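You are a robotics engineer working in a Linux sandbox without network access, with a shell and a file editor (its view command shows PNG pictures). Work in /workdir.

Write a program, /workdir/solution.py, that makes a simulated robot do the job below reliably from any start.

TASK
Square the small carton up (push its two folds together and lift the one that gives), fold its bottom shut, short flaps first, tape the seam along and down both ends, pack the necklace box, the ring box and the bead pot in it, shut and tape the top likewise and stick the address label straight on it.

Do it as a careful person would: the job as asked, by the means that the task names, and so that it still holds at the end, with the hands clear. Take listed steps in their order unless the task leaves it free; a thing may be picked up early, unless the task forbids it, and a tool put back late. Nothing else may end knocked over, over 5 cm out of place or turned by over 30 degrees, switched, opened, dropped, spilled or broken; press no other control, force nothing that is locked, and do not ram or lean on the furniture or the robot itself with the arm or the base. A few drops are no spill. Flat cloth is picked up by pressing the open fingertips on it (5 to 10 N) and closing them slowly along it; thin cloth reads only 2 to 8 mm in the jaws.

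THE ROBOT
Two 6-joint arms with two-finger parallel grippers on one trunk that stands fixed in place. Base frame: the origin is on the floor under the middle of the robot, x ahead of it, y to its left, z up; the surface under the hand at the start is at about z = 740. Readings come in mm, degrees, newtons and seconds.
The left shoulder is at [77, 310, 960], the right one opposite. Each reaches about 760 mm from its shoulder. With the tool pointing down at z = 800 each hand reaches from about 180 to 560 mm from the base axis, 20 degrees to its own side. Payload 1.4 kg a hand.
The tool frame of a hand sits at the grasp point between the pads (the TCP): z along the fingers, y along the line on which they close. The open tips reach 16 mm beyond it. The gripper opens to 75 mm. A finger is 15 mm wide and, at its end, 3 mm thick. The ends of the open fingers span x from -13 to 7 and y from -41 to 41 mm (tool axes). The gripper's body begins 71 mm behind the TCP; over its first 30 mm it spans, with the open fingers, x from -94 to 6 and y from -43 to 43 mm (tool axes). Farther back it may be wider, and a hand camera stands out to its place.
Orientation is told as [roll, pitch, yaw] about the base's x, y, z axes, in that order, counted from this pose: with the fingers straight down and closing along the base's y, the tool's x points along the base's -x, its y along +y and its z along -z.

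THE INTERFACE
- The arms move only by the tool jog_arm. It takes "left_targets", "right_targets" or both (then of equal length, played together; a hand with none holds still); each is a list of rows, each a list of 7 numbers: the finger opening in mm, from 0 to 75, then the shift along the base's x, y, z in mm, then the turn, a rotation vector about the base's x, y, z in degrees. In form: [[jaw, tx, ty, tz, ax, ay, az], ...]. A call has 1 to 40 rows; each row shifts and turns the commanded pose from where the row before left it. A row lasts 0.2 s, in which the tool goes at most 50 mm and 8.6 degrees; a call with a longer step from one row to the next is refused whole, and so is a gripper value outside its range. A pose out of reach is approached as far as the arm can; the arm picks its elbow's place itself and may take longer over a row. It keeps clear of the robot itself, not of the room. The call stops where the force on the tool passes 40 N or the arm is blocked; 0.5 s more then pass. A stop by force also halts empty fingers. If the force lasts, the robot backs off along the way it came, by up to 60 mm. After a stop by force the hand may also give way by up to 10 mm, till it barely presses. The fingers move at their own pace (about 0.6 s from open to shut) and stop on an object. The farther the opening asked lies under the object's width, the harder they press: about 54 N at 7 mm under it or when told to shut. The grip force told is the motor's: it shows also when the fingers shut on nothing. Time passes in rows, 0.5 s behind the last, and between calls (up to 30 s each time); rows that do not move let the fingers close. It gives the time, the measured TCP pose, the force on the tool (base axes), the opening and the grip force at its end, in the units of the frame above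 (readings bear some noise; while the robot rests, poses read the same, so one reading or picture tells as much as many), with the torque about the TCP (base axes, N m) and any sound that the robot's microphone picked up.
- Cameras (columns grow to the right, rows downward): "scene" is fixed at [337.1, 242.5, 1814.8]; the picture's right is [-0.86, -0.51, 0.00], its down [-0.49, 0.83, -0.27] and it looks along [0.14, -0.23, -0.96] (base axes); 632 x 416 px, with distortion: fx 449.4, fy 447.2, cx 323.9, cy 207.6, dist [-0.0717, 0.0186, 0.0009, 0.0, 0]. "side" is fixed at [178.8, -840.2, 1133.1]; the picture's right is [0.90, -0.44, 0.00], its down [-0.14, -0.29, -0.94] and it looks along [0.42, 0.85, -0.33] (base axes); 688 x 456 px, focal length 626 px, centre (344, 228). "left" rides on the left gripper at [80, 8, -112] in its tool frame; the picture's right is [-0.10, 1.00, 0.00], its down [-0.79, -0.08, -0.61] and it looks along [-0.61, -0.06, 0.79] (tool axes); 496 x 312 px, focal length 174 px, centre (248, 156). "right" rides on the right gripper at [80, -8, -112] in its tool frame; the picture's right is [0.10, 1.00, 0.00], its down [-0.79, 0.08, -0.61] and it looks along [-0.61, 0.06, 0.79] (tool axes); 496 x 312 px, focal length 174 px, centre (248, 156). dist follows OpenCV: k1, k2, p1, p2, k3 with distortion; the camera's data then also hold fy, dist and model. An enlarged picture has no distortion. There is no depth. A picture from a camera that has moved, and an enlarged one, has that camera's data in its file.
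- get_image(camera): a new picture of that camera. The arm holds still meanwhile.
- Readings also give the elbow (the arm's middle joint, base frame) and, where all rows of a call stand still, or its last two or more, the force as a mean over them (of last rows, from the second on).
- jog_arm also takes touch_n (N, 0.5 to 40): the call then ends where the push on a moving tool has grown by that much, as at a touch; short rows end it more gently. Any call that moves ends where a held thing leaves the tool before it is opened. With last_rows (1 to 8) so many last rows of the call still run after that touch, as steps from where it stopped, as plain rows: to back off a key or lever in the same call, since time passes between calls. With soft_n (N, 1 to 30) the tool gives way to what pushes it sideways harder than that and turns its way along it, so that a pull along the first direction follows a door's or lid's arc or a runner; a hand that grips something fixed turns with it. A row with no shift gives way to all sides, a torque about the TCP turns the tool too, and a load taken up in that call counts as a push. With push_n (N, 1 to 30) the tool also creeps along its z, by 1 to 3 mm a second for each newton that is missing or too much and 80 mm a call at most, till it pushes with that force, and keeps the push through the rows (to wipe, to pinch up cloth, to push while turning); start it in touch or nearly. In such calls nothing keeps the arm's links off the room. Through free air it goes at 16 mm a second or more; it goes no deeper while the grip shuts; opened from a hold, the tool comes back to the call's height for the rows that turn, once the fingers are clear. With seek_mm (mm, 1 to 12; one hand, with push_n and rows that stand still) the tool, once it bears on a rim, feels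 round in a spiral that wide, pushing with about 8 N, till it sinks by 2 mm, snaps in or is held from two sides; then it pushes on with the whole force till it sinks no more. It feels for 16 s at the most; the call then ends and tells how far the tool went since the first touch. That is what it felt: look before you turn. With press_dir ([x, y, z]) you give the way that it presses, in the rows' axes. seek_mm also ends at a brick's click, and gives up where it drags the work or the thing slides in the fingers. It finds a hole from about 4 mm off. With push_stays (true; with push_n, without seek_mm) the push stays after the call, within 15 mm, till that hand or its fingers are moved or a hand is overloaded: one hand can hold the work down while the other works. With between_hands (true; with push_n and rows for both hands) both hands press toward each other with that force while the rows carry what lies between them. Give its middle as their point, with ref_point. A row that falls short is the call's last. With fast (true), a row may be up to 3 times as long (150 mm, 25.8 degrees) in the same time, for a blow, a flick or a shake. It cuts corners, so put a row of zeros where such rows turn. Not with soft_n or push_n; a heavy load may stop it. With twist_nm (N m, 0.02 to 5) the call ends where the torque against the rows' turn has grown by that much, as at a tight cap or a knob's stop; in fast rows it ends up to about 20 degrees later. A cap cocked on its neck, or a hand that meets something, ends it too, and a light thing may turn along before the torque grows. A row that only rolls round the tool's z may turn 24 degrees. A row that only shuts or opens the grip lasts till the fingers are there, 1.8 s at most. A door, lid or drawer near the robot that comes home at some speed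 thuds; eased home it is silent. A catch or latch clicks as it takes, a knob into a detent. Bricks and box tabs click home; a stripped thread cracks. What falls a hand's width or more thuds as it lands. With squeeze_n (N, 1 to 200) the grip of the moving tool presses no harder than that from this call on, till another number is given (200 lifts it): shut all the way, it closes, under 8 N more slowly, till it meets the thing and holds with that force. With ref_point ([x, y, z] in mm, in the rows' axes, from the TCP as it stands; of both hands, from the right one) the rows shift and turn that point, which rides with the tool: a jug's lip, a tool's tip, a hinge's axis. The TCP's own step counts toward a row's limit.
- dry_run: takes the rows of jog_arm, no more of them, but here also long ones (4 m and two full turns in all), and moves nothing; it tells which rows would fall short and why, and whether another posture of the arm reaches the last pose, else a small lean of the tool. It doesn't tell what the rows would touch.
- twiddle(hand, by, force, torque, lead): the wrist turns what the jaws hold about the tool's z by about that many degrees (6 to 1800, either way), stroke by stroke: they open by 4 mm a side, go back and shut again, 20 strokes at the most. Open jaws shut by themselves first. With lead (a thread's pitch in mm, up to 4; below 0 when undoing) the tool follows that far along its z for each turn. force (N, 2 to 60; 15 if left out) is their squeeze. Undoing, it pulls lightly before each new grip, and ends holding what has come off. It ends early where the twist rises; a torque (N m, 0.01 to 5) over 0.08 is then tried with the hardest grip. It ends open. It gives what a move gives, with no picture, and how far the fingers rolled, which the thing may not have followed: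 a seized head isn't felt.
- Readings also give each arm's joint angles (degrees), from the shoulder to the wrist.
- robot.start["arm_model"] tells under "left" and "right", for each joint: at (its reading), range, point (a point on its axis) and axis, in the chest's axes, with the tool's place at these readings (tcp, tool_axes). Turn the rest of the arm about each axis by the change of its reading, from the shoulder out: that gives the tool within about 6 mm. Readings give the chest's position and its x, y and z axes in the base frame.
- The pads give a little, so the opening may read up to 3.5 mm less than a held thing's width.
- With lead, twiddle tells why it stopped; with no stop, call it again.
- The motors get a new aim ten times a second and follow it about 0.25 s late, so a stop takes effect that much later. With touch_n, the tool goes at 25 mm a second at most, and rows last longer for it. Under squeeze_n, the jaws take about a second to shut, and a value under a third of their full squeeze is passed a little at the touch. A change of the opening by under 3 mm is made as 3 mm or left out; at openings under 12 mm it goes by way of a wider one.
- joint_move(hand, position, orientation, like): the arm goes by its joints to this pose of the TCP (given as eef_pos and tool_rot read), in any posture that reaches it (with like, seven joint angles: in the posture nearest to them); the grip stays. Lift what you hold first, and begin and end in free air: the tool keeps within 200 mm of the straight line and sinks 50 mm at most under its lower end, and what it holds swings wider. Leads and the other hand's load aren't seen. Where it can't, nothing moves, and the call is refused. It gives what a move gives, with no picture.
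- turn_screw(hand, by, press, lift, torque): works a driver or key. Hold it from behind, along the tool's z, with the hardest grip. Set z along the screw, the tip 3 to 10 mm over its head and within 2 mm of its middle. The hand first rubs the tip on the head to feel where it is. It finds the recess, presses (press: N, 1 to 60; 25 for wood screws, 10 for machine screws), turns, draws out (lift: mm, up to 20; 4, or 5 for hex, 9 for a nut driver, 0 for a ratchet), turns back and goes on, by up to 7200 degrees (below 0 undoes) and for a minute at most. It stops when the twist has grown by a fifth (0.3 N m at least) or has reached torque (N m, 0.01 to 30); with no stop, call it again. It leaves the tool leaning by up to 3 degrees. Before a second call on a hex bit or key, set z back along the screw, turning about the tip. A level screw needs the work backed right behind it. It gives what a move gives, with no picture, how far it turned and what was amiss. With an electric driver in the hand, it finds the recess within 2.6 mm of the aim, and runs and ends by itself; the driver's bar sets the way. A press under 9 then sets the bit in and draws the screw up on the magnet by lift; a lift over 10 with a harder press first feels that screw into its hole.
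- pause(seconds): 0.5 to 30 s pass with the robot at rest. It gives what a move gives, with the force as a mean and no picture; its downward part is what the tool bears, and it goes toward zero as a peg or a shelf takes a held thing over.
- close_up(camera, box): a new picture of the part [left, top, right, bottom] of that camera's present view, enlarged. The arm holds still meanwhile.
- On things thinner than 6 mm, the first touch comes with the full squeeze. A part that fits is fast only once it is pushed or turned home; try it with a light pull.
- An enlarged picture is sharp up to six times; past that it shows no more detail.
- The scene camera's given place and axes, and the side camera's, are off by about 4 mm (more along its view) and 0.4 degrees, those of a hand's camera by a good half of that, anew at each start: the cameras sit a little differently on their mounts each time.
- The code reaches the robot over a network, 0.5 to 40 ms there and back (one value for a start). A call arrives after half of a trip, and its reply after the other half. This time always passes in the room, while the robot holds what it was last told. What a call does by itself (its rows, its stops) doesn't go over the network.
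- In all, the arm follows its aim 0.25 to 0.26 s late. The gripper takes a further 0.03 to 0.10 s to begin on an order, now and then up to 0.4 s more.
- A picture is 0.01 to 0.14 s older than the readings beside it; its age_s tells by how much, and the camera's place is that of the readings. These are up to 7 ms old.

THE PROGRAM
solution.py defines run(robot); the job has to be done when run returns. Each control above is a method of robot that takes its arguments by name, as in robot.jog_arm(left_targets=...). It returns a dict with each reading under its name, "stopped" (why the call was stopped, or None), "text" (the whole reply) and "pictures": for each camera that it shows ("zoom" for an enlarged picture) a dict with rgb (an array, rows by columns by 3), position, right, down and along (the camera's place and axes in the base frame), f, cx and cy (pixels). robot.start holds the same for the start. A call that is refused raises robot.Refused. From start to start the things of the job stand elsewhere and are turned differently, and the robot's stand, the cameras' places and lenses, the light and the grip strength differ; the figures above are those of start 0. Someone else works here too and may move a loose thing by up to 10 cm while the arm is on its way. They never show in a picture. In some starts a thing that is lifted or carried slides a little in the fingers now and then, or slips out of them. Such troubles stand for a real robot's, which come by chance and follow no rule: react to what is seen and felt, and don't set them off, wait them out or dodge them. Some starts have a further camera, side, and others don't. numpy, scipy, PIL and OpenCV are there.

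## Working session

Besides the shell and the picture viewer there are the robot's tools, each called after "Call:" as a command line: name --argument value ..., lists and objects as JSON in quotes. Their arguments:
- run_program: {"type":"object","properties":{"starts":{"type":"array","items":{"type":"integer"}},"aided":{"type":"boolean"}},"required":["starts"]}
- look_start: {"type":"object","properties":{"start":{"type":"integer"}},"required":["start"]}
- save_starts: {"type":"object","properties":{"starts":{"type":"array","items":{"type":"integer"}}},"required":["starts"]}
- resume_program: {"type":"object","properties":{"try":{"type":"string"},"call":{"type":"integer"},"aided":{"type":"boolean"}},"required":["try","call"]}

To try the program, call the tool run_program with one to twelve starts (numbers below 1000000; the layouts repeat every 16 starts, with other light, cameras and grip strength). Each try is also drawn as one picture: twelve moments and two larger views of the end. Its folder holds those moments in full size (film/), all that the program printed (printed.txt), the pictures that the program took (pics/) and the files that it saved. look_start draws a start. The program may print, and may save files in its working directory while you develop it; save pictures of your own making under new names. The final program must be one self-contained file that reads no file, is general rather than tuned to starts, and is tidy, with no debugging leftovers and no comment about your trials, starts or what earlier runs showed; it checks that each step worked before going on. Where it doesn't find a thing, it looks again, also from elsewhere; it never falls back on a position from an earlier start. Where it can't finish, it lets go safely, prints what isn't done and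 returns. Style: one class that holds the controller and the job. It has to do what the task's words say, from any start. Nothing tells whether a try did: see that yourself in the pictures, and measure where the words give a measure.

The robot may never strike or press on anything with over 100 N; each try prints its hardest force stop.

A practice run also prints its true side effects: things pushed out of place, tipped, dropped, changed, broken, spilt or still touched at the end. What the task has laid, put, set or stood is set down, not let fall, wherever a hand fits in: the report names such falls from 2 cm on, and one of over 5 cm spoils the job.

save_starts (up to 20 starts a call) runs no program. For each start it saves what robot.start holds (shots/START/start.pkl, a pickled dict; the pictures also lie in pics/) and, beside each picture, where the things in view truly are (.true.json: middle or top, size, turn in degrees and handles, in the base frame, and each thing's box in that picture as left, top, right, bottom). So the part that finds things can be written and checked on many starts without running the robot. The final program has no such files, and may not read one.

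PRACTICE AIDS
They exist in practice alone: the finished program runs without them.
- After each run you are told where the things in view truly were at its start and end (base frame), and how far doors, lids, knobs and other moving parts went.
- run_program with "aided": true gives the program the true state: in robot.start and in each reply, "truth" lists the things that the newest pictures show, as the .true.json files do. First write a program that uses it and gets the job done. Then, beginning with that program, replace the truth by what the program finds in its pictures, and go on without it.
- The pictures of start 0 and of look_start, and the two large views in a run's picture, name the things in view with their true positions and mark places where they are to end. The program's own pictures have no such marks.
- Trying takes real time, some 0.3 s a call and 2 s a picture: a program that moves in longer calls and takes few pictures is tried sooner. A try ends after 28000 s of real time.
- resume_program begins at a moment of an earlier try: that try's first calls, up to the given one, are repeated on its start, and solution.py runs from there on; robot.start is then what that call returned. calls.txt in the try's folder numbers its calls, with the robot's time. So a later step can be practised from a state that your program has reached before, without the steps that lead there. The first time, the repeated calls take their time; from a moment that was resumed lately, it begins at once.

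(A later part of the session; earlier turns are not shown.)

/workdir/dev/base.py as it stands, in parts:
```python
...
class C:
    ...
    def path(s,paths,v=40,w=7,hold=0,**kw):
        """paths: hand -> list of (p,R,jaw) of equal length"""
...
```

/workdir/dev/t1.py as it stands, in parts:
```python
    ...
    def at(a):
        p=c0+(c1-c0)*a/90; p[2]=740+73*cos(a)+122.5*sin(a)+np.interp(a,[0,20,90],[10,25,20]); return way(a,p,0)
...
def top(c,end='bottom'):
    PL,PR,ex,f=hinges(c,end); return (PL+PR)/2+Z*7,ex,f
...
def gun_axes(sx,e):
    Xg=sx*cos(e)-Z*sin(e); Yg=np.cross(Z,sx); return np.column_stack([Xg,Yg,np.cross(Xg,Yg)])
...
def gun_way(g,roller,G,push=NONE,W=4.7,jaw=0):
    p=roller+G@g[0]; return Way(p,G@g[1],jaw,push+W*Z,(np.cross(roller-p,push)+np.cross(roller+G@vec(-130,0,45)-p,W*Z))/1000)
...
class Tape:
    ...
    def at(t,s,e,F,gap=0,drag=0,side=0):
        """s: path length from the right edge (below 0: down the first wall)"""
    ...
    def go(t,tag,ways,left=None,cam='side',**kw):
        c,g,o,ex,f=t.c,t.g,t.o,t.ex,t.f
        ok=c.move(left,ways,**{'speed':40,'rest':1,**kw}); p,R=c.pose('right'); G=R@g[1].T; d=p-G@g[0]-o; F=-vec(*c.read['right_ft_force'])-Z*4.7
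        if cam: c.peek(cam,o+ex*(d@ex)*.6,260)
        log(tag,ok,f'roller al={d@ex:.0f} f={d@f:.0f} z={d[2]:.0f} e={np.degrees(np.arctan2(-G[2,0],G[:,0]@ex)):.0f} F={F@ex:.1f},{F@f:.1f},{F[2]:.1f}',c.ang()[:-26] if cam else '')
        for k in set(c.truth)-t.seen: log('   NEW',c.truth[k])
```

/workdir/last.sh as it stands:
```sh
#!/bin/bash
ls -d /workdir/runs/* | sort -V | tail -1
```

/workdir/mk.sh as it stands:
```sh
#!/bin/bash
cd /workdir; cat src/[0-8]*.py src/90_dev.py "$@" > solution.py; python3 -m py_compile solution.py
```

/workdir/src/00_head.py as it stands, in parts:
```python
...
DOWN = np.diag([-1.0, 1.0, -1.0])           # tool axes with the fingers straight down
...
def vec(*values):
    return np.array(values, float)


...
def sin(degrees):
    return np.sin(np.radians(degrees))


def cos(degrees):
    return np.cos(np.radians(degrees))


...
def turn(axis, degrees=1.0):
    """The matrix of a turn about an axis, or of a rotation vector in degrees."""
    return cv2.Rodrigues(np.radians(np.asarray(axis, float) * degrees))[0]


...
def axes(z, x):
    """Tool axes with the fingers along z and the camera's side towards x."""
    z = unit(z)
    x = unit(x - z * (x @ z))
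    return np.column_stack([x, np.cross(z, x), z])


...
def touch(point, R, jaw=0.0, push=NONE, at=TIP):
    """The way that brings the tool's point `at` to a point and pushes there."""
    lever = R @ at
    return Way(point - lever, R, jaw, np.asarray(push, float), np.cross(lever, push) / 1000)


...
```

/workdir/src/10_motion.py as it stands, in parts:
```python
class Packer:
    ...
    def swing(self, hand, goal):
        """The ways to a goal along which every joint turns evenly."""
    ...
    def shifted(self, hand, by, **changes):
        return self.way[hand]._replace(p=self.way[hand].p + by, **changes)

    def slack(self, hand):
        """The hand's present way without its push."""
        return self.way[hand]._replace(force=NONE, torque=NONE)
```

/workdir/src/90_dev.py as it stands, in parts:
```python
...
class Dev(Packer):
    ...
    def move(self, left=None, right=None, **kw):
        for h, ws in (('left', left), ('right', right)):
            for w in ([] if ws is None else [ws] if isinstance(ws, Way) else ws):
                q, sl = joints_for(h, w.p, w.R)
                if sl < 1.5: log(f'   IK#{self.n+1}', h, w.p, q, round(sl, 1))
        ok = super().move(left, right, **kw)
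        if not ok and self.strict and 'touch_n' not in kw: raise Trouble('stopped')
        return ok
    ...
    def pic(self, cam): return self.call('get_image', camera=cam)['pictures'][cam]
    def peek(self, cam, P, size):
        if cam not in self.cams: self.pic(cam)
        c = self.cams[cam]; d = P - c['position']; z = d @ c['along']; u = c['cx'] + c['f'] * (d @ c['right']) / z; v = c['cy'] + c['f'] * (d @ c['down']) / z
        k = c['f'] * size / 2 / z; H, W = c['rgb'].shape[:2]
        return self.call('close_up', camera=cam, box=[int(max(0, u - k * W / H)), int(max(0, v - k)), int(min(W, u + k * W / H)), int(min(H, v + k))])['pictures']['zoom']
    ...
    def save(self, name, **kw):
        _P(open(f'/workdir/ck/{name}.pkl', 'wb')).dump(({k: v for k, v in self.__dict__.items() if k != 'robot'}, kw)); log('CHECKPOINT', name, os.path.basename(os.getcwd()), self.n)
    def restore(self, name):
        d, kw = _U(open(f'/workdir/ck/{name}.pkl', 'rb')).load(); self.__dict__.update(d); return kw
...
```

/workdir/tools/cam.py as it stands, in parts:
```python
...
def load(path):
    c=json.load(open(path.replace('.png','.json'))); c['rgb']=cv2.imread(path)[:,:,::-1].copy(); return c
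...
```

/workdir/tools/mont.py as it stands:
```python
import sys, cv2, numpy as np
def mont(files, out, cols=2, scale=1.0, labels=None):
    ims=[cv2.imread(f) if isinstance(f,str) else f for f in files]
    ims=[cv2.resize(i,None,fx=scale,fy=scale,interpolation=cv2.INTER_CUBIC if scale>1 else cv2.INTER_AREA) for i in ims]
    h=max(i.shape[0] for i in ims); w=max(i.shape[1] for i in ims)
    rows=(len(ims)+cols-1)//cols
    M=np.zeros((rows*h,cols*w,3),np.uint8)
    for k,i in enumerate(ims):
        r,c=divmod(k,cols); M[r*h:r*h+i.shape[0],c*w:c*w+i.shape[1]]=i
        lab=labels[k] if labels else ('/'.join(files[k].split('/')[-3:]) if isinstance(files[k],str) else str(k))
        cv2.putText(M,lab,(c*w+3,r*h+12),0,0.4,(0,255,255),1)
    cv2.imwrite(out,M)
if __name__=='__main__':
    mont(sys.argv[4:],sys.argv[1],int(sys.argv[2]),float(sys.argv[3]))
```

Call:
resume_program --try "047_start2" --call 132 --aided true

```text
start 2: the program ran to its end; ended at 246 s after 27 calls; force stops 0; side effects: order gun is still touched; picture: runs/049_start2/film.png
truly, at the start (base frame, mm): small carton middle [438.0, -122.0, 742.0], turned -90.0 degrees; necklace box middle [497.0, 101.0, 753.0], turned 110.0 degrees; small carton inside top [394.0, -122.0, 813.0], turned -90.0 degrees; ring box middle [560.0, 265.0, 758.0], turned 19.0 degrees; bead pot middle [370.0, 194.0, 767.0], turned -110.0 degrees; address label middle [660.0, 131.0, 815.0], turned -120.0 degrees; small carton left bottom flap middle [356.0, -91.0, 748.0], turned to 0.0 degrees (shut 90.0, open 0.0); small carton front bottom flap middle [352.0, -122.0, 742.0], turned to 0.0 degrees (shut 90.0, open 0.0); small carton left wall middle [439.0, -92.0, 748.0], turned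 to 2.0 degrees (shut 90.0, open 0.0); small carton back bottom flap middle [351.0, -261.0, 751.0], turned to 0.0 degrees (shut 90.0, open 0.0); small carton right bottom flap middle [355.0, -292.0, 744.0], turned to -0.0 degrees (shut 90.0, open 0.0); small carton back wall middle [437.0, -262.0, 751.0], turned to 178.0 degrees (shut 90.0, open 0.0); small carton left top flap middle [521.0, -93.0, 748.0], turned to 0.0 degrees (shut 90.0, open 0.0); small carton right wall middle [437.0, -293.0, 744.0], turned to 2.0 degrees (shut 90.0, open 0.0); small carton front top flap middle [525.0, -123.0, 742.0], turned to 0.0 degrees (shut 90.0, open 0.0); small carton back top flap middle [524.0, -263.0, 751.0], turned to 0.0 degrees (shut 90.0, open 0.0)
truly, at the end (base frame, mm): small carton middle [358.0, -229.0, 861.0], turned -45.0 degrees; necklace box middle [497.0, 101.0, 753.0], turned 110.0 degrees; small carton inside top [409.0, -179.0, 906.0], turned -45.0 degrees; ring box middle [560.0, 265.0, 758.0], turned 19.0 degrees; bead pot middle [370.0, 194.0, 767.0], turned -110.0 degrees; address label middle [660.0, 131.0, 815.0], turned -120.0 degrees; red tape gun middle [505.0, -375.0, 1072.0], turned -27.0 degrees; small carton left wall middle [339.0, -107.0, 861.0], turned to 88.7 degrees (shut 90.0, open 0.0); small carton left bottom flap middle [364.0, -133.0, 908.0], turned to 89.9 degrees (shut 90.0, open 0.0); small carton front bottom flap middle [384.0, -204.0, 912.0], turned to 90.3 degrees (shut 90.0, open 0.0); small carton left top flap middle [339.0, -107.0, 779.0], turned to 0.2 degrees (shut 90.0, open 0.0); small carton back bottom flap middle [437.0, -155.0, 912.0], turned to 89.6 degrees (shut 90.0, open 0.0); small carton back wall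 middle [463.0, -130.0, 861.0], turned to 91.3 degrees (shut 90.0, open 0.0); small carton right bottom flap middle [457.0, -226.0, 908.0], turned to 89.9 degrees (shut 90.0, open 0.0); small carton front top flap middle [358.0, -229.0, 775.0], turned to 0.1 degrees (shut 90.0, open 0.0); small carton back top flap middle [462.0, -131.0, 775.0], turned to 2.0 degrees (shut 90.0, open 0.0)
truly, parts that move: small carton left bottom flap turns from 90 (shut) to 0 (open) degrees: 0 at the start, 0 to 90 on the way, 89.9 at the end; small carton front bottom flap turns from 90 (shut) to 0 (open) degrees: 0 at the start, 0 to 90.3 on the way, 90.3 at the end; small carton left wall turns from 90 (shut) to 0 (open) degrees: 2 at the start, 2 to 88.7 on the way, 88.7 at the end; small carton back bottom flap turns from 90 (shut) to 0 (open) degrees: 0 at the start, 0 to 89.6 on the way, 89.6 at the end; small carton right bottom flap turns from 90 (shut) to 0 (open) degrees: -0 at the start, -0 to 90 on the way, 89.9 at the end; small carton back wall turns from 90 (shut) to 0 (open) degrees: 178 at the start, 91.3 to 178 on the way, 91.3 at the end; small carton left top flap turns from 90 (shut) to 0 (open) degrees: 0 at the start, 0 to 0.2 on the way, 0.2 at the end; small carton right wall turns from 90 (shut) to 0 (open) degrees: 2 at the start, 2 to 88.7 on the way, 88.7 at the end
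```

```bash
cd /workdir; cat $(./last.sh)/log.txt; python3 tools/mont.py view/a.png 2 0.9 $(ls $(./last.sh)/pics/*.png | tail -4)
```

```text
   !#133 heard: rip
e True roller al=-70 f=11 z=10 e=40 F=-0.7,-1.0,-6.5 
181 True roller al=-73 f=10 z=9 e=39 F=-1.0,-1.4,-7.1 
186 True roller al=-77 f=9 z=9 e=38 F=-0.6,1.0,-5.5 
191 True roller al=-81 f=9 z=9 e=38 F=-1.1,0.1,-4.6 
   !#138 heard: rip
196 True roller al=-85 f=8 z=9 e=38 F=-1.3,-0.0,-5.0 
201 True roller al=-90 f=8 z=9 e=38 F=-0.7,-0.3,-6.0 
206 True roller al=-98 f=9 z=8 e=39 F=-0.4,1.4,-5.8 
211 True roller al=-113 f=9 z=-5 e=41 F=-0.1,0.9,0.1 
CHECKPOINT over5 049_start2 142
in True roller al=-111 f=-2 z=-4 e=36 F=-0.1,-0.5,-0.4 
   !#144 heard: snap
push True roller al=-68 f=-33 z=17 e=27 F=1.3,-1.3,-0.5 
-20 True roller al=-62 f=-37 z=8 e=26 F=0.8,0.1,-4.1 
-40 True roller al=-53 f=-39 z=7 e=22 F=0.5,0.1,-8.7 
-55 True roller al=-46 f=-44 z=6 e=19 F=0.1,-0.8,-9.9 c=[357.0, -230.0, 861.0] yaw=-45.0 tilt=90 wall=88.7 bot(lrfb)=[89.9, 89.9, 90.3, 89.6]
45 True roller al=-36 f=-39 z=5 e=28 F=1.3,0.7,-10.1 
55 True roller al=-33 f=-22 z=6 e=39 F=0.4,-0.1,-11.0 
   !#151 heard: rip
off True roller al=-149 f=6 z=-46 e=56 F=-1.0,0.8,-0.7 
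   !#156 heard: snap
CHECKPOINT taped 049_start2 156
```

View /workdir/view/a.png

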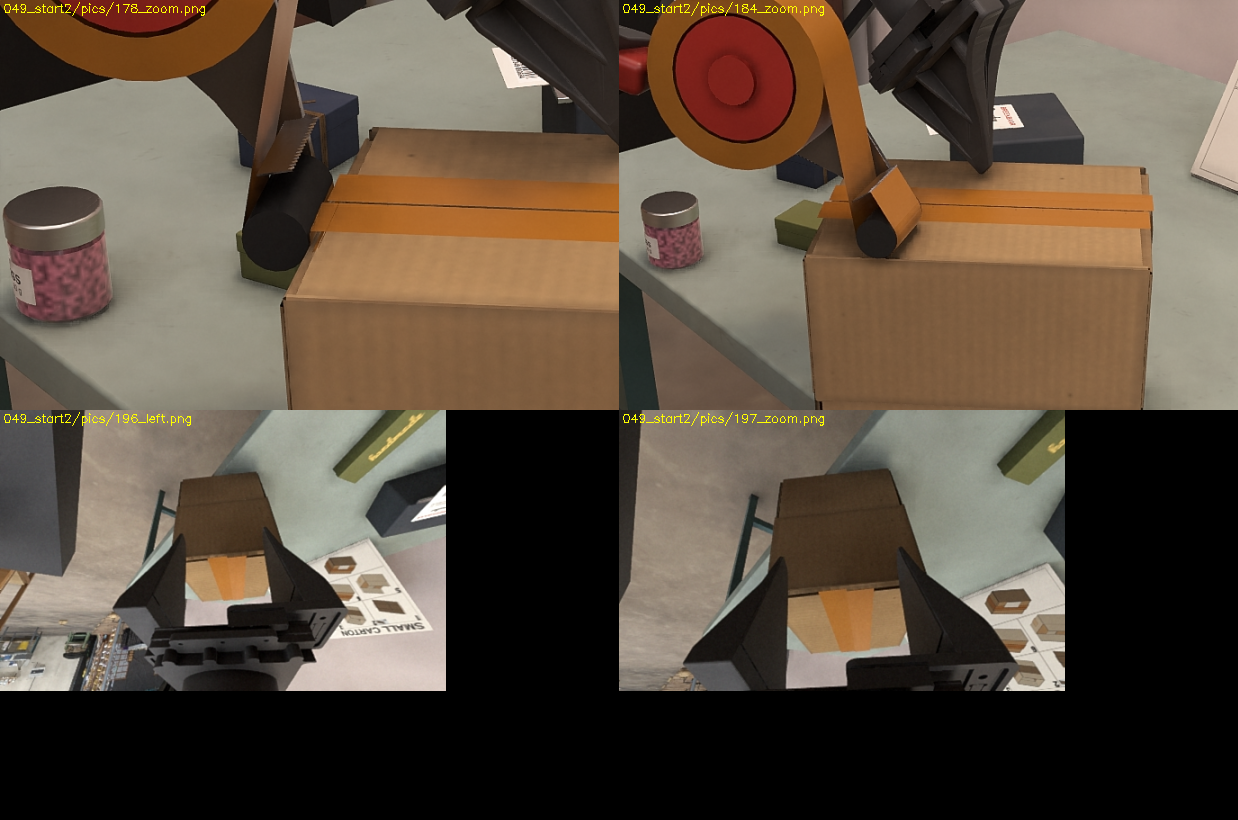

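```bash
cd /workdir; cat > dev/e21.py <<'E'
def run(robot):
    c=Dev(robot); g=c.restore('over5')['g']; o,ex,f=top(c); t=Tape(c,g,o,ex); at,go=t.at,t.go
    RL=axes(turn(Z,-30)@(-Z*cos(48)+ex*sin(48)),-Z); u=lambda h,F=0,H=0,out=0:touch(o+ex*10+f*(52+out)+Z*h,RL,0,-Z*F+ex*H)
    wall=lambda z,F,e=36,drag=1.5:gun_way(g,o-ex*115.5+Z*z,gun_axes(ex,e),ex*F-Z*drag)
    go('in',[wall(-16,1.5)],cam=None)
    go('push',[wall(-18,6.5)],u(0,11,-4),cam=None)
    for z in (-30,-42,-55): go(z,[wall(z,6.5)],cam='side' if z==-55 else None)
    for e in (45,55): go(e,[wall(-55,5,e)],cam=None)
    go('off',[wall(-55,0,55,0),at(297,55,0,30)],u(0,11),cam=None)
    c.move(c.slack('left')); c.move(c.shifted('left',Z*40+f*40)); c.move(c.swing('left',touch(vec(420,200,950),turn(Y,-20)@DOWN,50)))
    c.move(right=c.shifted('right',Z*110)); c.move(right=c.swing('right',gun_way(g,vec(600,-420,960),gun_axes(vec(.9,-.44,0),30))))
    c.save('taped',g=g)
    P=o-ex*104-Z*40; R=axes(-Z*cos(20)+ex*sin(20),-ex)
    c.move(c.swing('left',touch(P-ex*40+Z*40,R,75))); c.peek('left',P,160)
E
./mk.sh dev/t1.py dev/e21.py
```

```text
(no output)
```

Call:
resume_program --try "049_start2" --call 142 --aided true

```text
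start 2: the program crashed; ended at 223 s after 2 calls; force stops 0; side effects: order gun is still touched; picture: runs/050_start2/film.png
truly, at the start (base frame, mm): small carton middle [438.0, -122.0, 742.0], turned -90.0 degrees; necklace box middle [497.0, 101.0, 753.0], turned 110.0 degrees; small carton inside top [394.0, -122.0, 813.0], turned -90.0 degrees; ring box middle [560.0, 265.0, 758.0], turned 19.0 degrees; bead pot middle [370.0, 194.0, 767.0], turned -110.0 degrees; address label middle [660.0, 131.0, 815.0], turned -120.0 degrees; small carton left bottom flap middle [356.0, -91.0, 748.0], turned to 0.0 degrees (shut 90.0, open 0.0); small carton front bottom flap middle [352.0, -122.0, 742.0], turned to 0.0 degrees (shut 90.0, open 0.0); small carton left wall middle [439.0, -92.0, 748.0], turned to 2.0 degrees (shut 90.0, open 0.0); small carton back bottom flap middle [351.0, -261.0, 751.0], turned to 0.0 degrees (shut 90.0, open 0.0); small carton right bottom flap middle [355.0, -292.0, 744.0], turned to -0.0 degrees (shut 90.0, open 0.0); small carton back wall middle [437.0, -262.0, 751.0], turned to 178.0 degrees (shut 90.0, open 0.0); small carton left top flap middle [521.0, -93.0, 748.0], turned to 0.0 degrees (shut 90.0, open 0.0); small carton right wall middle [437.0, -293.0, 744.0], turned to 2.0 degrees (shut 90.0, open 0.0); small carton front top flap middle [525.0, -123.0, 742.0], turned to 0.0 degrees (shut 90.0, open 0.0); small carton back top flap middle [524.0, -263.0, 751.0], turned to 0.0 degrees (shut 90.0, open 0.0)
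truly, at the end (base frame, mm): small carton middle [368.0, -246.0, 861.0], turned -41.0 degrees; necklace box middle [497.0, 101.0, 753.0], turned 110.0 degrees; small carton inside top [415.0, -193.0, 906.0], turned -41.0 degrees; ring box middle [560.0, 265.0, 758.0], turned 19.0 degrees; bead pot middle [370.0, 194.0, 767.0], turned -110.0 degrees; address label middle [660.0, 131.0, 815.0], turned -120.0 degrees; small carton back bottom flap middle [441.0, -167.0, 912.0], turned to 89.5 degrees (shut 90.0, open 0.0); red tape gun middle [263.0, -42.0, 1001.0], turned -49.0 degrees; small carton back wall middle [465.0, -140.0, 861.0], turned to 91.3 degrees (shut 90.0, open 0.0); small carton left bottom flap middle [366.0, -150.0, 908.0], turned to 89.9 degrees (shut 90.0, open 0.0); small carton front bottom flap middle [391.0, -220.0, 912.0], turned to 90.3 degrees (shut 90.0, open 0.0); small carton right bottom flap middle [467.0, -237.0, 908.0], turned to 89.9 degrees (shut 90.0, open 0.0); small carton left wall middle [340.0, -126.0, 861.0], turned to 88.7 degrees (shut 90.0, open 0.0); small carton right wall middle [493.0, -261.0, 861.0], turned to 88.7 degrees (shut 90.0, open 0.0); small carton back top flap middle [465.0, -141.0, 775.0], turned to 0.2 degrees (shut 90.0, open 0.0); small carton left top flap middle [340.0, -126.0, 779.0], turned to 0.2 degrees (shut 90.0, open 0.0)
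truly, parts that move: small carton left bottom flap turns from 90 (shut) to 0 (open) degrees: 0 at the start, 0 to 90 on the way, 89.9 at the end; small carton front bottom flap turns from 90 (shut) to 0 (open) degrees: 0 at the start, 0 to 90.3 on the way, 90.3 at the end; small carton left wall turns from 90 (shut) to 0 (open) degrees: 2 at the start, 2 to 88.7 on the way, 88.7 at the end; small carton back bottom flap turns from 90 (shut) to 0 (open) degrees: 0 at the start, 0 to 89.5 on the way, 89.5 at the end; small carton right bottom flap turns from 90 (shut) to 0 (open) degrees: -0 at the start, -0 to 90 on the way, 89.9 at the end; small carton back wall turns from 90 (shut) to 0 (open) degrees: 178 at the start, 91.3 to 178 on the way, 91.3 at the end; small carton left top flap turns from 90 (shut) to 0 (open) degrees: 0 at the start, 0 to 0.2 on the way, 0.2 at the end; small carton right wall turns from 90 (shut) to 0 (open) degrees: 2 at the start, 2 to 88.7 on the way, 88.7 at the end
Traceback (most recent call last):
  File "solution.py", line 360, in run
    go('push',[wall(-18,6.5)],u(0,11,-4),cam=None)
    ~~^^^^^^^^^^^^^^^^^^^^^^^^^^^^^^^^^^^^^^^^^^^^
  File "solution.py", line 351, in go
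    ok=c.move(left,ways,**{'speed':40,'rest':1,**kw}); p,R=c.pose('right'); G=R@g[1].T; d=p-G@g[0]-o; F=-vec(*c.read['right_ft_force'])-Z*4.7
  File "solution.py", line 241, in move
    if not ok and self.strict and 'touch_n' not in kw: raise Trouble('stopped')
                                                       ^^^^^^^^^^^^^^^^^^^^^^^^
<run_path>.Trouble: stopped
```

```bash
cd /workdir; cat $(./last.sh)/log.txt; python3 tools/mont.py view/a.png 2 0.9 $(ls $(./last.sh)/pics/*.png | tail -2)
```

```text
in True roller al=-117 f=-1 z=-20 e=37 F=0.3,-0.8,-0.8 
   !#144 heard: rip
   !#144 stopped in row 5 (left hand): the arm was blocked (hand on something outside); the commanded pose is now the measured one
```

View /workdir/view/a.png

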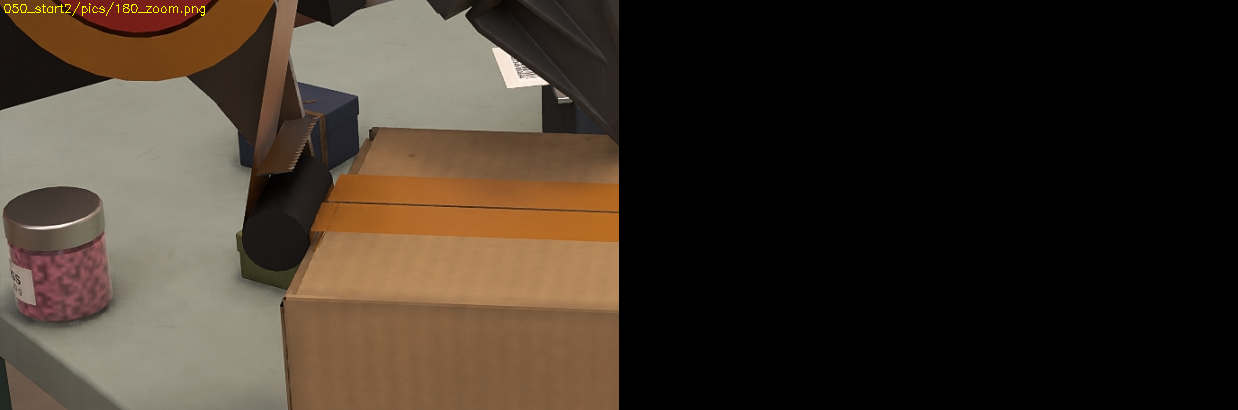

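```bash
cd /workdir; sed -i 's/u(0,11,-4)/u(0,11,0)/' dev/e21.py; sed -i "s/for z in (-30,-42,-55): go(z,\[wall(z,6.5)\],cam='side' if z==-55 else None)/for z in (-30,-42,-55): go(z,[wall(z,6.5)],cam='side')/" dev/e21.py
./mk.sh dev/t1.py dev/e21.py
```

```text
(no output)
```

Call:
resume_program --try "049_start2" --call 142 --aided true

```text
start 2: the program ran to its end; ended at 245 s after 18 calls; force stops 0; side effects: order gun is still touched; picture: runs/051_start2/film.png
truly, at the start (base frame, mm): small carton middle [438.0, -122.0, 742.0], turned -90.0 degrees; necklace box middle [497.0, 101.0, 753.0], turned 110.0 degrees; small carton inside top [394.0, -122.0, 813.0], turned -90.0 degrees; ring box middle [560.0, 265.0, 758.0], turned 19.0 degrees; bead pot middle [370.0, 194.0, 767.0], turned -110.0 degrees; address label middle [660.0, 131.0, 815.0], turned -120.0 degrees; small carton left bottom flap middle [356.0, -91.0, 748.0], turned to 0.0 degrees (shut 90.0, open 0.0); small carton front bottom flap middle [352.0, -122.0, 742.0], turned to 0.0 degrees (shut 90.0, open 0.0); small carton left wall middle [439.0, -92.0, 748.0], turned to 2.0 degrees (shut 90.0, open 0.0); small carton back bottom flap middle [351.0, -261.0, 751.0], turned to 0.0 degrees (shut 90.0, open 0.0); small carton right bottom flap middle [355.0, -292.0, 744.0], turned to -0.0 degrees (shut 90.0, open 0.0); small carton back wall middle [437.0, -262.0, 751.0], turned to 178.0 degrees (shut 90.0, open 0.0); small carton left top flap middle [521.0, -93.0, 748.0], turned to 0.0 degrees (shut 90.0, open 0.0); small carton right wall middle [437.0, -293.0, 744.0], turned to 2.0 degrees (shut 90.0, open 0.0); small carton front top flap middle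 [525.0, -123.0, 742.0], turned to 0.0 degrees (shut 90.0, open 0.0); small carton back top flap middle [524.0, -263.0, 751.0], turned to 0.0 degrees (shut 90.0, open 0.0)
truly, at the end (base frame, mm): small carton middle [373.0, -256.0, 861.0], turned -38.0 degrees; necklace box middle [497.0, 101.0, 753.0], turned 110.0 degrees; small carton inside top [418.0, -200.0, 906.0], turned -38.0 degrees; ring box middle [560.0, 265.0, 758.0], turned 19.0 degrees; bead pot middle [370.0, 194.0, 767.0], turned -110.0 degrees; address label middle [660.0, 131.0, 815.0], turned -120.0 degrees; red tape gun middle [504.0, -374.0, 1070.0], turned -27.0 degrees; small carton left wall middle [339.0, -138.0, 861.0], turned to 88.7 degrees (shut 90.0, open 0.0); small carton left bottom flap middle [367.0, -160.0, 908.0], turned to 89.9 degrees (shut 90.0, open 0.0); small carton left top flap middle [339.0, -138.0, 779.0], turned to 0.2 degrees (shut 90.0, open 0.0); small carton back bottom flap middle [443.0, -173.0, 912.0], turned to 89.5 degrees (shut 90.0, open 0.0); small carton front bottom flap middle [396.0, -228.0, 912.0], turned to 90.2 degrees (shut 90.0, open 0.0); small carton back wall middle [465.0, -145.0, 861.0], turned to 91.3 degrees (shut 90.0, open 0.0); small carton right bottom flap middle [471.0, -241.0, 908.0], turned to 89.9 degrees (shut 90.0, open 0.0); small carton right wall middle [499.0, -264.0, 861.0], turned to 88.7 degrees (shut 90.0, open 0.0); small carton back top flap middle [464.0, -146.0, 775.0], turned to 0.7 degrees (shut 90.0, open 0.0)
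truly, parts that move: small carton left bottom flap turns from 90 (shut) to 0 (open) degrees: 0 at the start, 0 to 89.9 on the way, 89.9 at the end; small carton front bottom flap turns from 90 (shut) to 0 (open) degrees: 0 at the start, 0 to 90.3 on the way, 90.2 at the end; small carton left wall turns from 90 (shut) to 0 (open) degrees: 2 at the start, 2 to 88.7 on the way, 88.7 at the end; small carton back bottom flap turns from 90 (shut) to 0 (open) degrees: 0 at the start, 0 to 89.5 on the way, 89.5 at the end; small carton right bottom flap turns from 90 (shut) to 0 (open) degrees: -0 at the start, -0 to 90 on the way, 89.9 at the end; small carton back wall turns from 90 (shut) to 0 (open) degrees: 178 at the start, 91.3 to 178 on the way, 91.3 at the end; small carton left top flap turns from 90 (shut) to 0 (open) degrees: 0 at the start, 0 to 0.2 on the way, 0.2 at the end; small carton right wall turns from 90 (shut) to 0 (open) degrees: 2 at the start, 2 to 88.7 on the way, 88.7 at the end
```

```bash
cd /workdir; cat $(./last.sh)/log.txt; python3 tools/mont.py view/a.png 2 0.8 $(ls $(./last.sh)/pics/*.png | tail -2)
```

```text
in True roller al=-117 f=0 z=-21 e=37 F=0.2,-0.8,-0.7 
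   !#144 heard: rip
push True roller al=-92 f=-20 z=-16 e=32 F=3.4,1.4,-0.2 
   !#145 heard: rip
-30 True roller al=-92 f=-18 z=-26 e=32 F=3.2,0.9,-1.7 c=[373.0, -257.0, 861.0] yaw=-38.0 tilt=90 wall=88.7 bot(lrfb)=[89.9, 89.9, 90.3, 89.5]
-42 True roller al=-93 f=-19 z=-38 e=32 F=3.5,-0.0,-1.6 c=[373.0, -257.0, 861.0] yaw=-38.0 tilt=90 wall=88.7 bot(lrfb)=[89.9, 89.9, 90.3, 89.5]
   !#149 heard: rip
-55 True roller al=-92 f=-19 z=-51 e=32 F=4.0,-1.4,-1.5 c=[373.0, -257.0, 861.0] yaw=-38.0 tilt=90 wall=88.7 bot(lrfb)=[89.9, 89.9, 90.3, 89.5]
45 True roller al=-93 f=-16 z=-57 e=41 F=2.6,1.1,1.4 
   !#152 heard: snap
55 True roller al=-95 f=-13 z=-57 e=51 F=3.2,-1.3,1.7 
off True roller al=-146 f=2 z=-50 e=55 F=-1.4,0.7,0.4 
CHECKPOINT taped 051_start2 158
```

View /workdir/view/a.png

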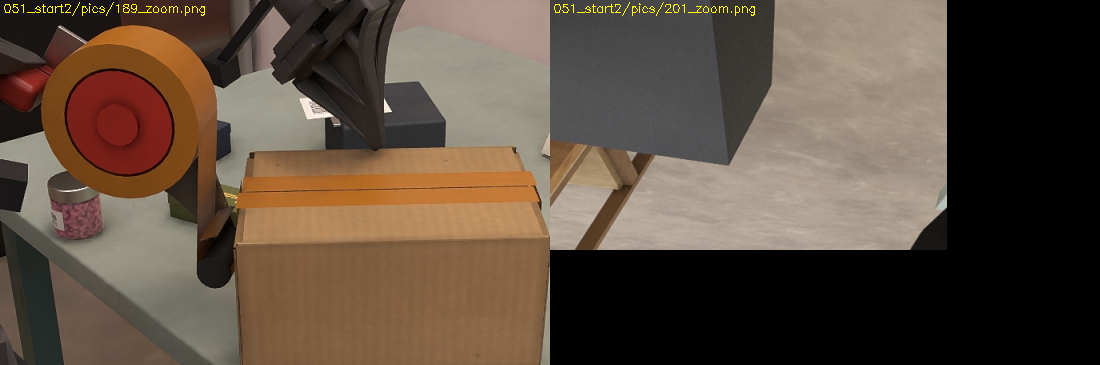

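```bash
cd /workdir; tail -2 runs/051_start2/calls.txt; cat >> src/90_dev.py <<'E'
    def at_wall(self, o, ex, z=-40):
        P = o - ex * 104 + Z * z; R = axes(-Z * cos(20) + ex * sin(20), -ex)
        self.move(self.swing('left', touch(P - ex * 40 + Z * 40, R, 75))); self.pic('left'); self.peek('left', P, 160)
E
cat > dev/e22.py <<'E'
def run(robot):
    c=Dev(robot); g=c.restore('taped')['g']; o,ex,f=top(c); c.at_wall(o,ex)
E
./mk.sh dev/t1.py dev/e22.py
```

```text
159 245.4 s jog_arm
160 245.5 s close_up
```

Call:
resume_program --try "051_start2" --call 158 --aided true

```text
start 2: the program ran to its end; ended at 246 s after 3 calls; force stops 0; side effects: order gun is still touched; picture: runs/052_start2/film.png
truly, at the start (base frame, mm): small carton middle [438.0, -122.0, 742.0], turned -90.0 degrees; necklace box middle [497.0, 101.0, 753.0], turned 110.0 degrees; small carton inside top [394.0, -122.0, 813.0], turned -90.0 degrees; ring box middle [560.0, 265.0, 758.0], turned 19.0 degrees; bead pot middle [370.0, 194.0, 767.0], turned -110.0 degrees; address label middle [660.0, 131.0, 815.0], turned -120.0 degrees; small carton left bottom flap middle [356.0, -91.0, 748.0], turned to 0.0 degrees (shut 90.0, open 0.0); small carton front bottom flap middle [352.0, -122.0, 742.0], turned to 0.0 degrees (shut 90.0, open 0.0); small carton left wall middle [439.0, -92.0, 748.0], turned to 2.0 degrees (shut 90.0, open 0.0); small carton back bottom flap middle [351.0, -261.0, 751.0], turned to 0.0 degrees (shut 90.0, open 0.0); small carton right bottom flap middle [355.0, -292.0, 744.0], turned to -0.0 degrees (shut 90.0, open 0.0); small carton back wall middle [437.0, -262.0, 751.0], turned to 178.0 degrees (shut 90.0, open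 0.0); small carton left top flap middle [521.0, -93.0, 748.0], turned to 0.0 degrees (shut 90.0, open 0.0); small carton right wall middle [437.0, -293.0, 744.0], turned to 2.0 degrees (shut 90.0, open 0.0); small carton front top flap middle [525.0, -123.0, 742.0], turned to 0.0 degrees (shut 90.0, open 0.0); small carton back top flap middle [524.0, -263.0, 751.0], turned to 0.0 degrees (shut 90.0, open 0.0)
truly, at the end (base frame, mm): small carton middle [373.0, -256.0, 861.0], turned -38.0 degrees; necklace box middle [497.0, 101.0, 753.0], turned 110.0 degrees; small carton inside top [418.0, -200.0, 906.0], turned -38.0 degrees; ring box middle [560.0, 265.0, 758.0], turned 19.0 degrees; bead pot middle [370.0, 194.0, 767.0], turned -110.0 degrees; address label middle [660.0, 131.0, 815.0], turned -120.0 degrees; red tape gun middle [504.0, -374.0, 1070.0], turned -27.0 degrees; small carton left wall middle [339.0, -138.0, 861.0], turned to 88.7 degrees (shut 90.0, open 0.0); small carton left bottom flap middle [367.0, -160.0, 908.0], turned to 89.9 degrees (shut 90.0, open 0.0); small carton front bottom flap middle [396.0, -228.0, 912.0], turned to 90.2 degrees (shut 90.0, open 0.0); small carton back bottom flap middle [443.0, -173.0, 912.0], turned to 89.5 degrees (shut 90.0, open 0.0); small carton left top flap middle [339.0, -138.0, 779.0], turned to 0.2 degrees (shut 90.0, open 0.0); small carton back wall middle [465.0, -145.0, 861.0], turned to 91.3 degrees (shut 90.0, open 0.0); small carton right bottom flap middle [471.0, -241.0, 908.0], turned to 89.9 degrees (shut 90.0, open 0.0); small carton front top flap middle [374.0, -256.0, 775.0], turned to 1.0 degrees (shut 90.0, open 0.0); small carton back top flap middle [464.0, -146.0, 775.0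], turned to 0.7 degrees (shut 90.0, open 0.0)
truly, parts that move: small carton left bottom flap turns from 90 (shut) to 0 (open) degrees: 0 at the start, 0 to 89.9 on the way, 89.9 at the end; small carton front bottom flap turns from 90 (shut) to 0 (open) degrees: 0 at the start, 0 to 90.3 on the way, 90.2 at the end; small carton left wall turns from 90 (shut) to 0 (open) degrees: 2 at the start, 2 to 88.7 on the way, 88.7 at the end; small carton back bottom flap turns from 90 (shut) to 0 (open) degrees: 0 at the start, 0 to 89.5 on the way, 89.5 at the end; small carton right bottom flap turns from 90 (shut) to 0 (open) degrees: -0 at the start, -0 to 90 on the way, 89.9 at the end; small carton back wall turns from 90 (shut) to 0 (open) degrees: 178 at the start, 91.3 to 178 on the way, 91.3 at the end; small carton left top flap turns from 90 (shut) to 0 (open) degrees: 0 at the start, 0 to 0.2 on the way, 0.2 at the end; small carton right wall turns from 90 (shut) to 0 (open) degrees: 2 at the start, 2 to 88.7 on the way, 88.7 at the end
```

```bash
cd /workdir; cat $(./last.sh)/log.txt; python3 tools/mont.py view/a.png 2 1.3 $(ls $(./last.sh)/pics/*.png | tail -1)
```

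```text
(no output)
```

View /workdir/view/a.png

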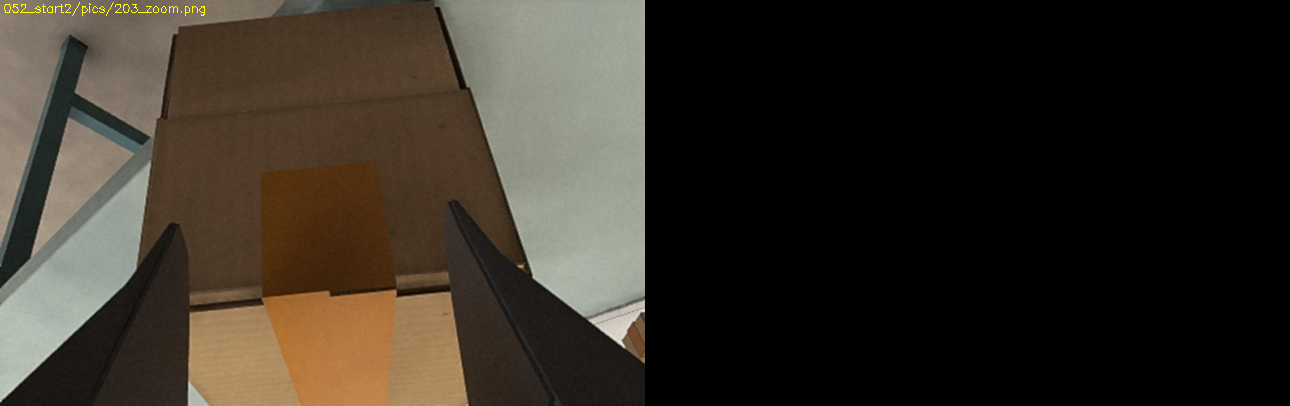

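```bash
cd /workdir; cat tools/cam.py; cat > tools/topview.py <<'E'
import pickle,sys,cv2,numpy as np
sys.path.insert(0,'tools'); from mont import mont
def proj(c,P):
    d=P-c['position']; x=(d@c['right'])/(d@c['along']); y=(d@c['down'])/(d@c['along'])
    if 'dist' in c and c['dist'] is not None:
        k1,k2,p1,p2,k3=c['dist']; r=x*x+y*y; s=1+k1*r+k2*r*r+k3*r**3; x,y=x*s+2*p1*x*y+p2*(r+2*x*x),y*s+p1*(r+2*y*y)+2*p2*x*y
    return c['cx']+c['f']*x,c['cy']+c.get('fy',c['f'])*y
ims=[]
S=2.8
for s in range(16):
    c=pickle.load(open(f'shots/{s}/start.pkl','rb'))['pictures']['scene']
    xs=np.arange(900,100,-S); ys=np.arange(520,-780,-S); P=np.stack(np.broadcast_arrays(xs[:,None],ys[None,:],740.),-1)
    u,v=proj(c,P); im=cv2.remap(c['rgb'][...,::-1].copy(),u.astype('f4'),v.astype('f4'),cv2.INTER_LINEAR)
    px=lambda x,y:(int((520-y)/S),int((900-x)/S))
    for b in (300,-300): cv2.circle(im,px(60,b),int(480/S),(255,255,0),1)
    a=np.radians(-50); ex=np.array([np.cos(a),np.sin(a)]); f=np.array([-ex[1],ex[0]])
    cv2.polylines(im,[np.array([px(*(np.array([450,-150])+i*103*ex+j*73*f)) for i,j in ((1,1),(1,-1),(-1,-1),(-1,1))])],True,(0,0,255),1)
    ims.append(im)
mont(ims,'view/a.png',4,1,[str(i) for i in range(16)])
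E
python3 tools/topview.py
```

```text
import numpy as np, cv2, json
def load(path):
    c=json.load(open(path.replace('.png','.json'))); c['rgb']=cv2.imread(path)[:,:,::-1].copy(); return c
def project(c,P):
    P=np.asarray(P,float); d=P-np.array(c['position'])
    z=d@np.array(c['along']); x=d@np.array(c['right'])/z; y=d@np.array(c['down'])/z
    if c.get('dist') is not None:
        k1,k2,p1,p2,k3=c['dist']; r2=x*x+y*y; k=1+k1*r2+k2*r2*r2+k3*r2**3
        x,y=x*k+2*p1*x*y+p2*(r2+2*x*x), y*k+p1*(r2+2*y*y)+2*p2*x*y
    return np.stack([c['cx']+c['f']*x, c['cy']+c.get('fy',c['f'])*y],-1)
def ray(c,uv):
    u,v=uv; x=(u-c['cx'])/c['f']; y=(v-c['cy'])/c.get('fy',c['f'])
    if c.get('dist') is not None:
        K=np.array([[c['f'],0,c['cx']],[0,c['fy'],c['cy']],[0,0,1]])
        x,y=cv2.undistortPoints(np.array([[[u,v]]],float),K,np.array(c['dist'],float))[0,0]
    d=np.array(c['along'])+x*np.array(c['right'])+y*np.array(c['down']); return d/np.linalg.norm(d)
def onz(c,uv,z):
    d=ray(c,uv); p=np.array(c['position']); return p+d*(z-p[2])/d[2]
def top(c,z,x0,x1,y0,y1,res=2.0,grid=100):
    xs=np.arange(x1,x0,-res); ys=np.arange(y1,y0,-res)
    X,Y=np.meshgrid(xs,ys,indexing='ij'); uv=project(c,np.stack([X,Y,np.full_like(X,z)],-1)).astype(np.float32)-0.5
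    im=cv2.remap(c['rgb'][:,:,::-1],uv[...,0],uv[...,1],cv2.INTER_LINEAR)
    if grid:
        o=im.copy()
        for x in range(int(np.ceil(x0/grid))*grid,int(x1),grid):
            r=int(round((x1-x)/res)); cv2.line(o,(0,r),(o.shape[1],r),(255,255,255),1); cv2.putText(im,str(x),(2,r-2),0,0.35,(0,255,255),1)
        for y in range(int(np.ceil(y0/grid))*grid,int(y1),grid):
            r=int(round((y1-y)/res)); cv2.line(o,(r,0),(r,o.shape[0]),(255,255,255),1); cv2.putText(im,str(y),(r+2,im.shape[0]-4),0,0.35,(0,255,255),1)
        im=cv2.addWeighted(im,0.75,o,0.25,0)
    return im
```

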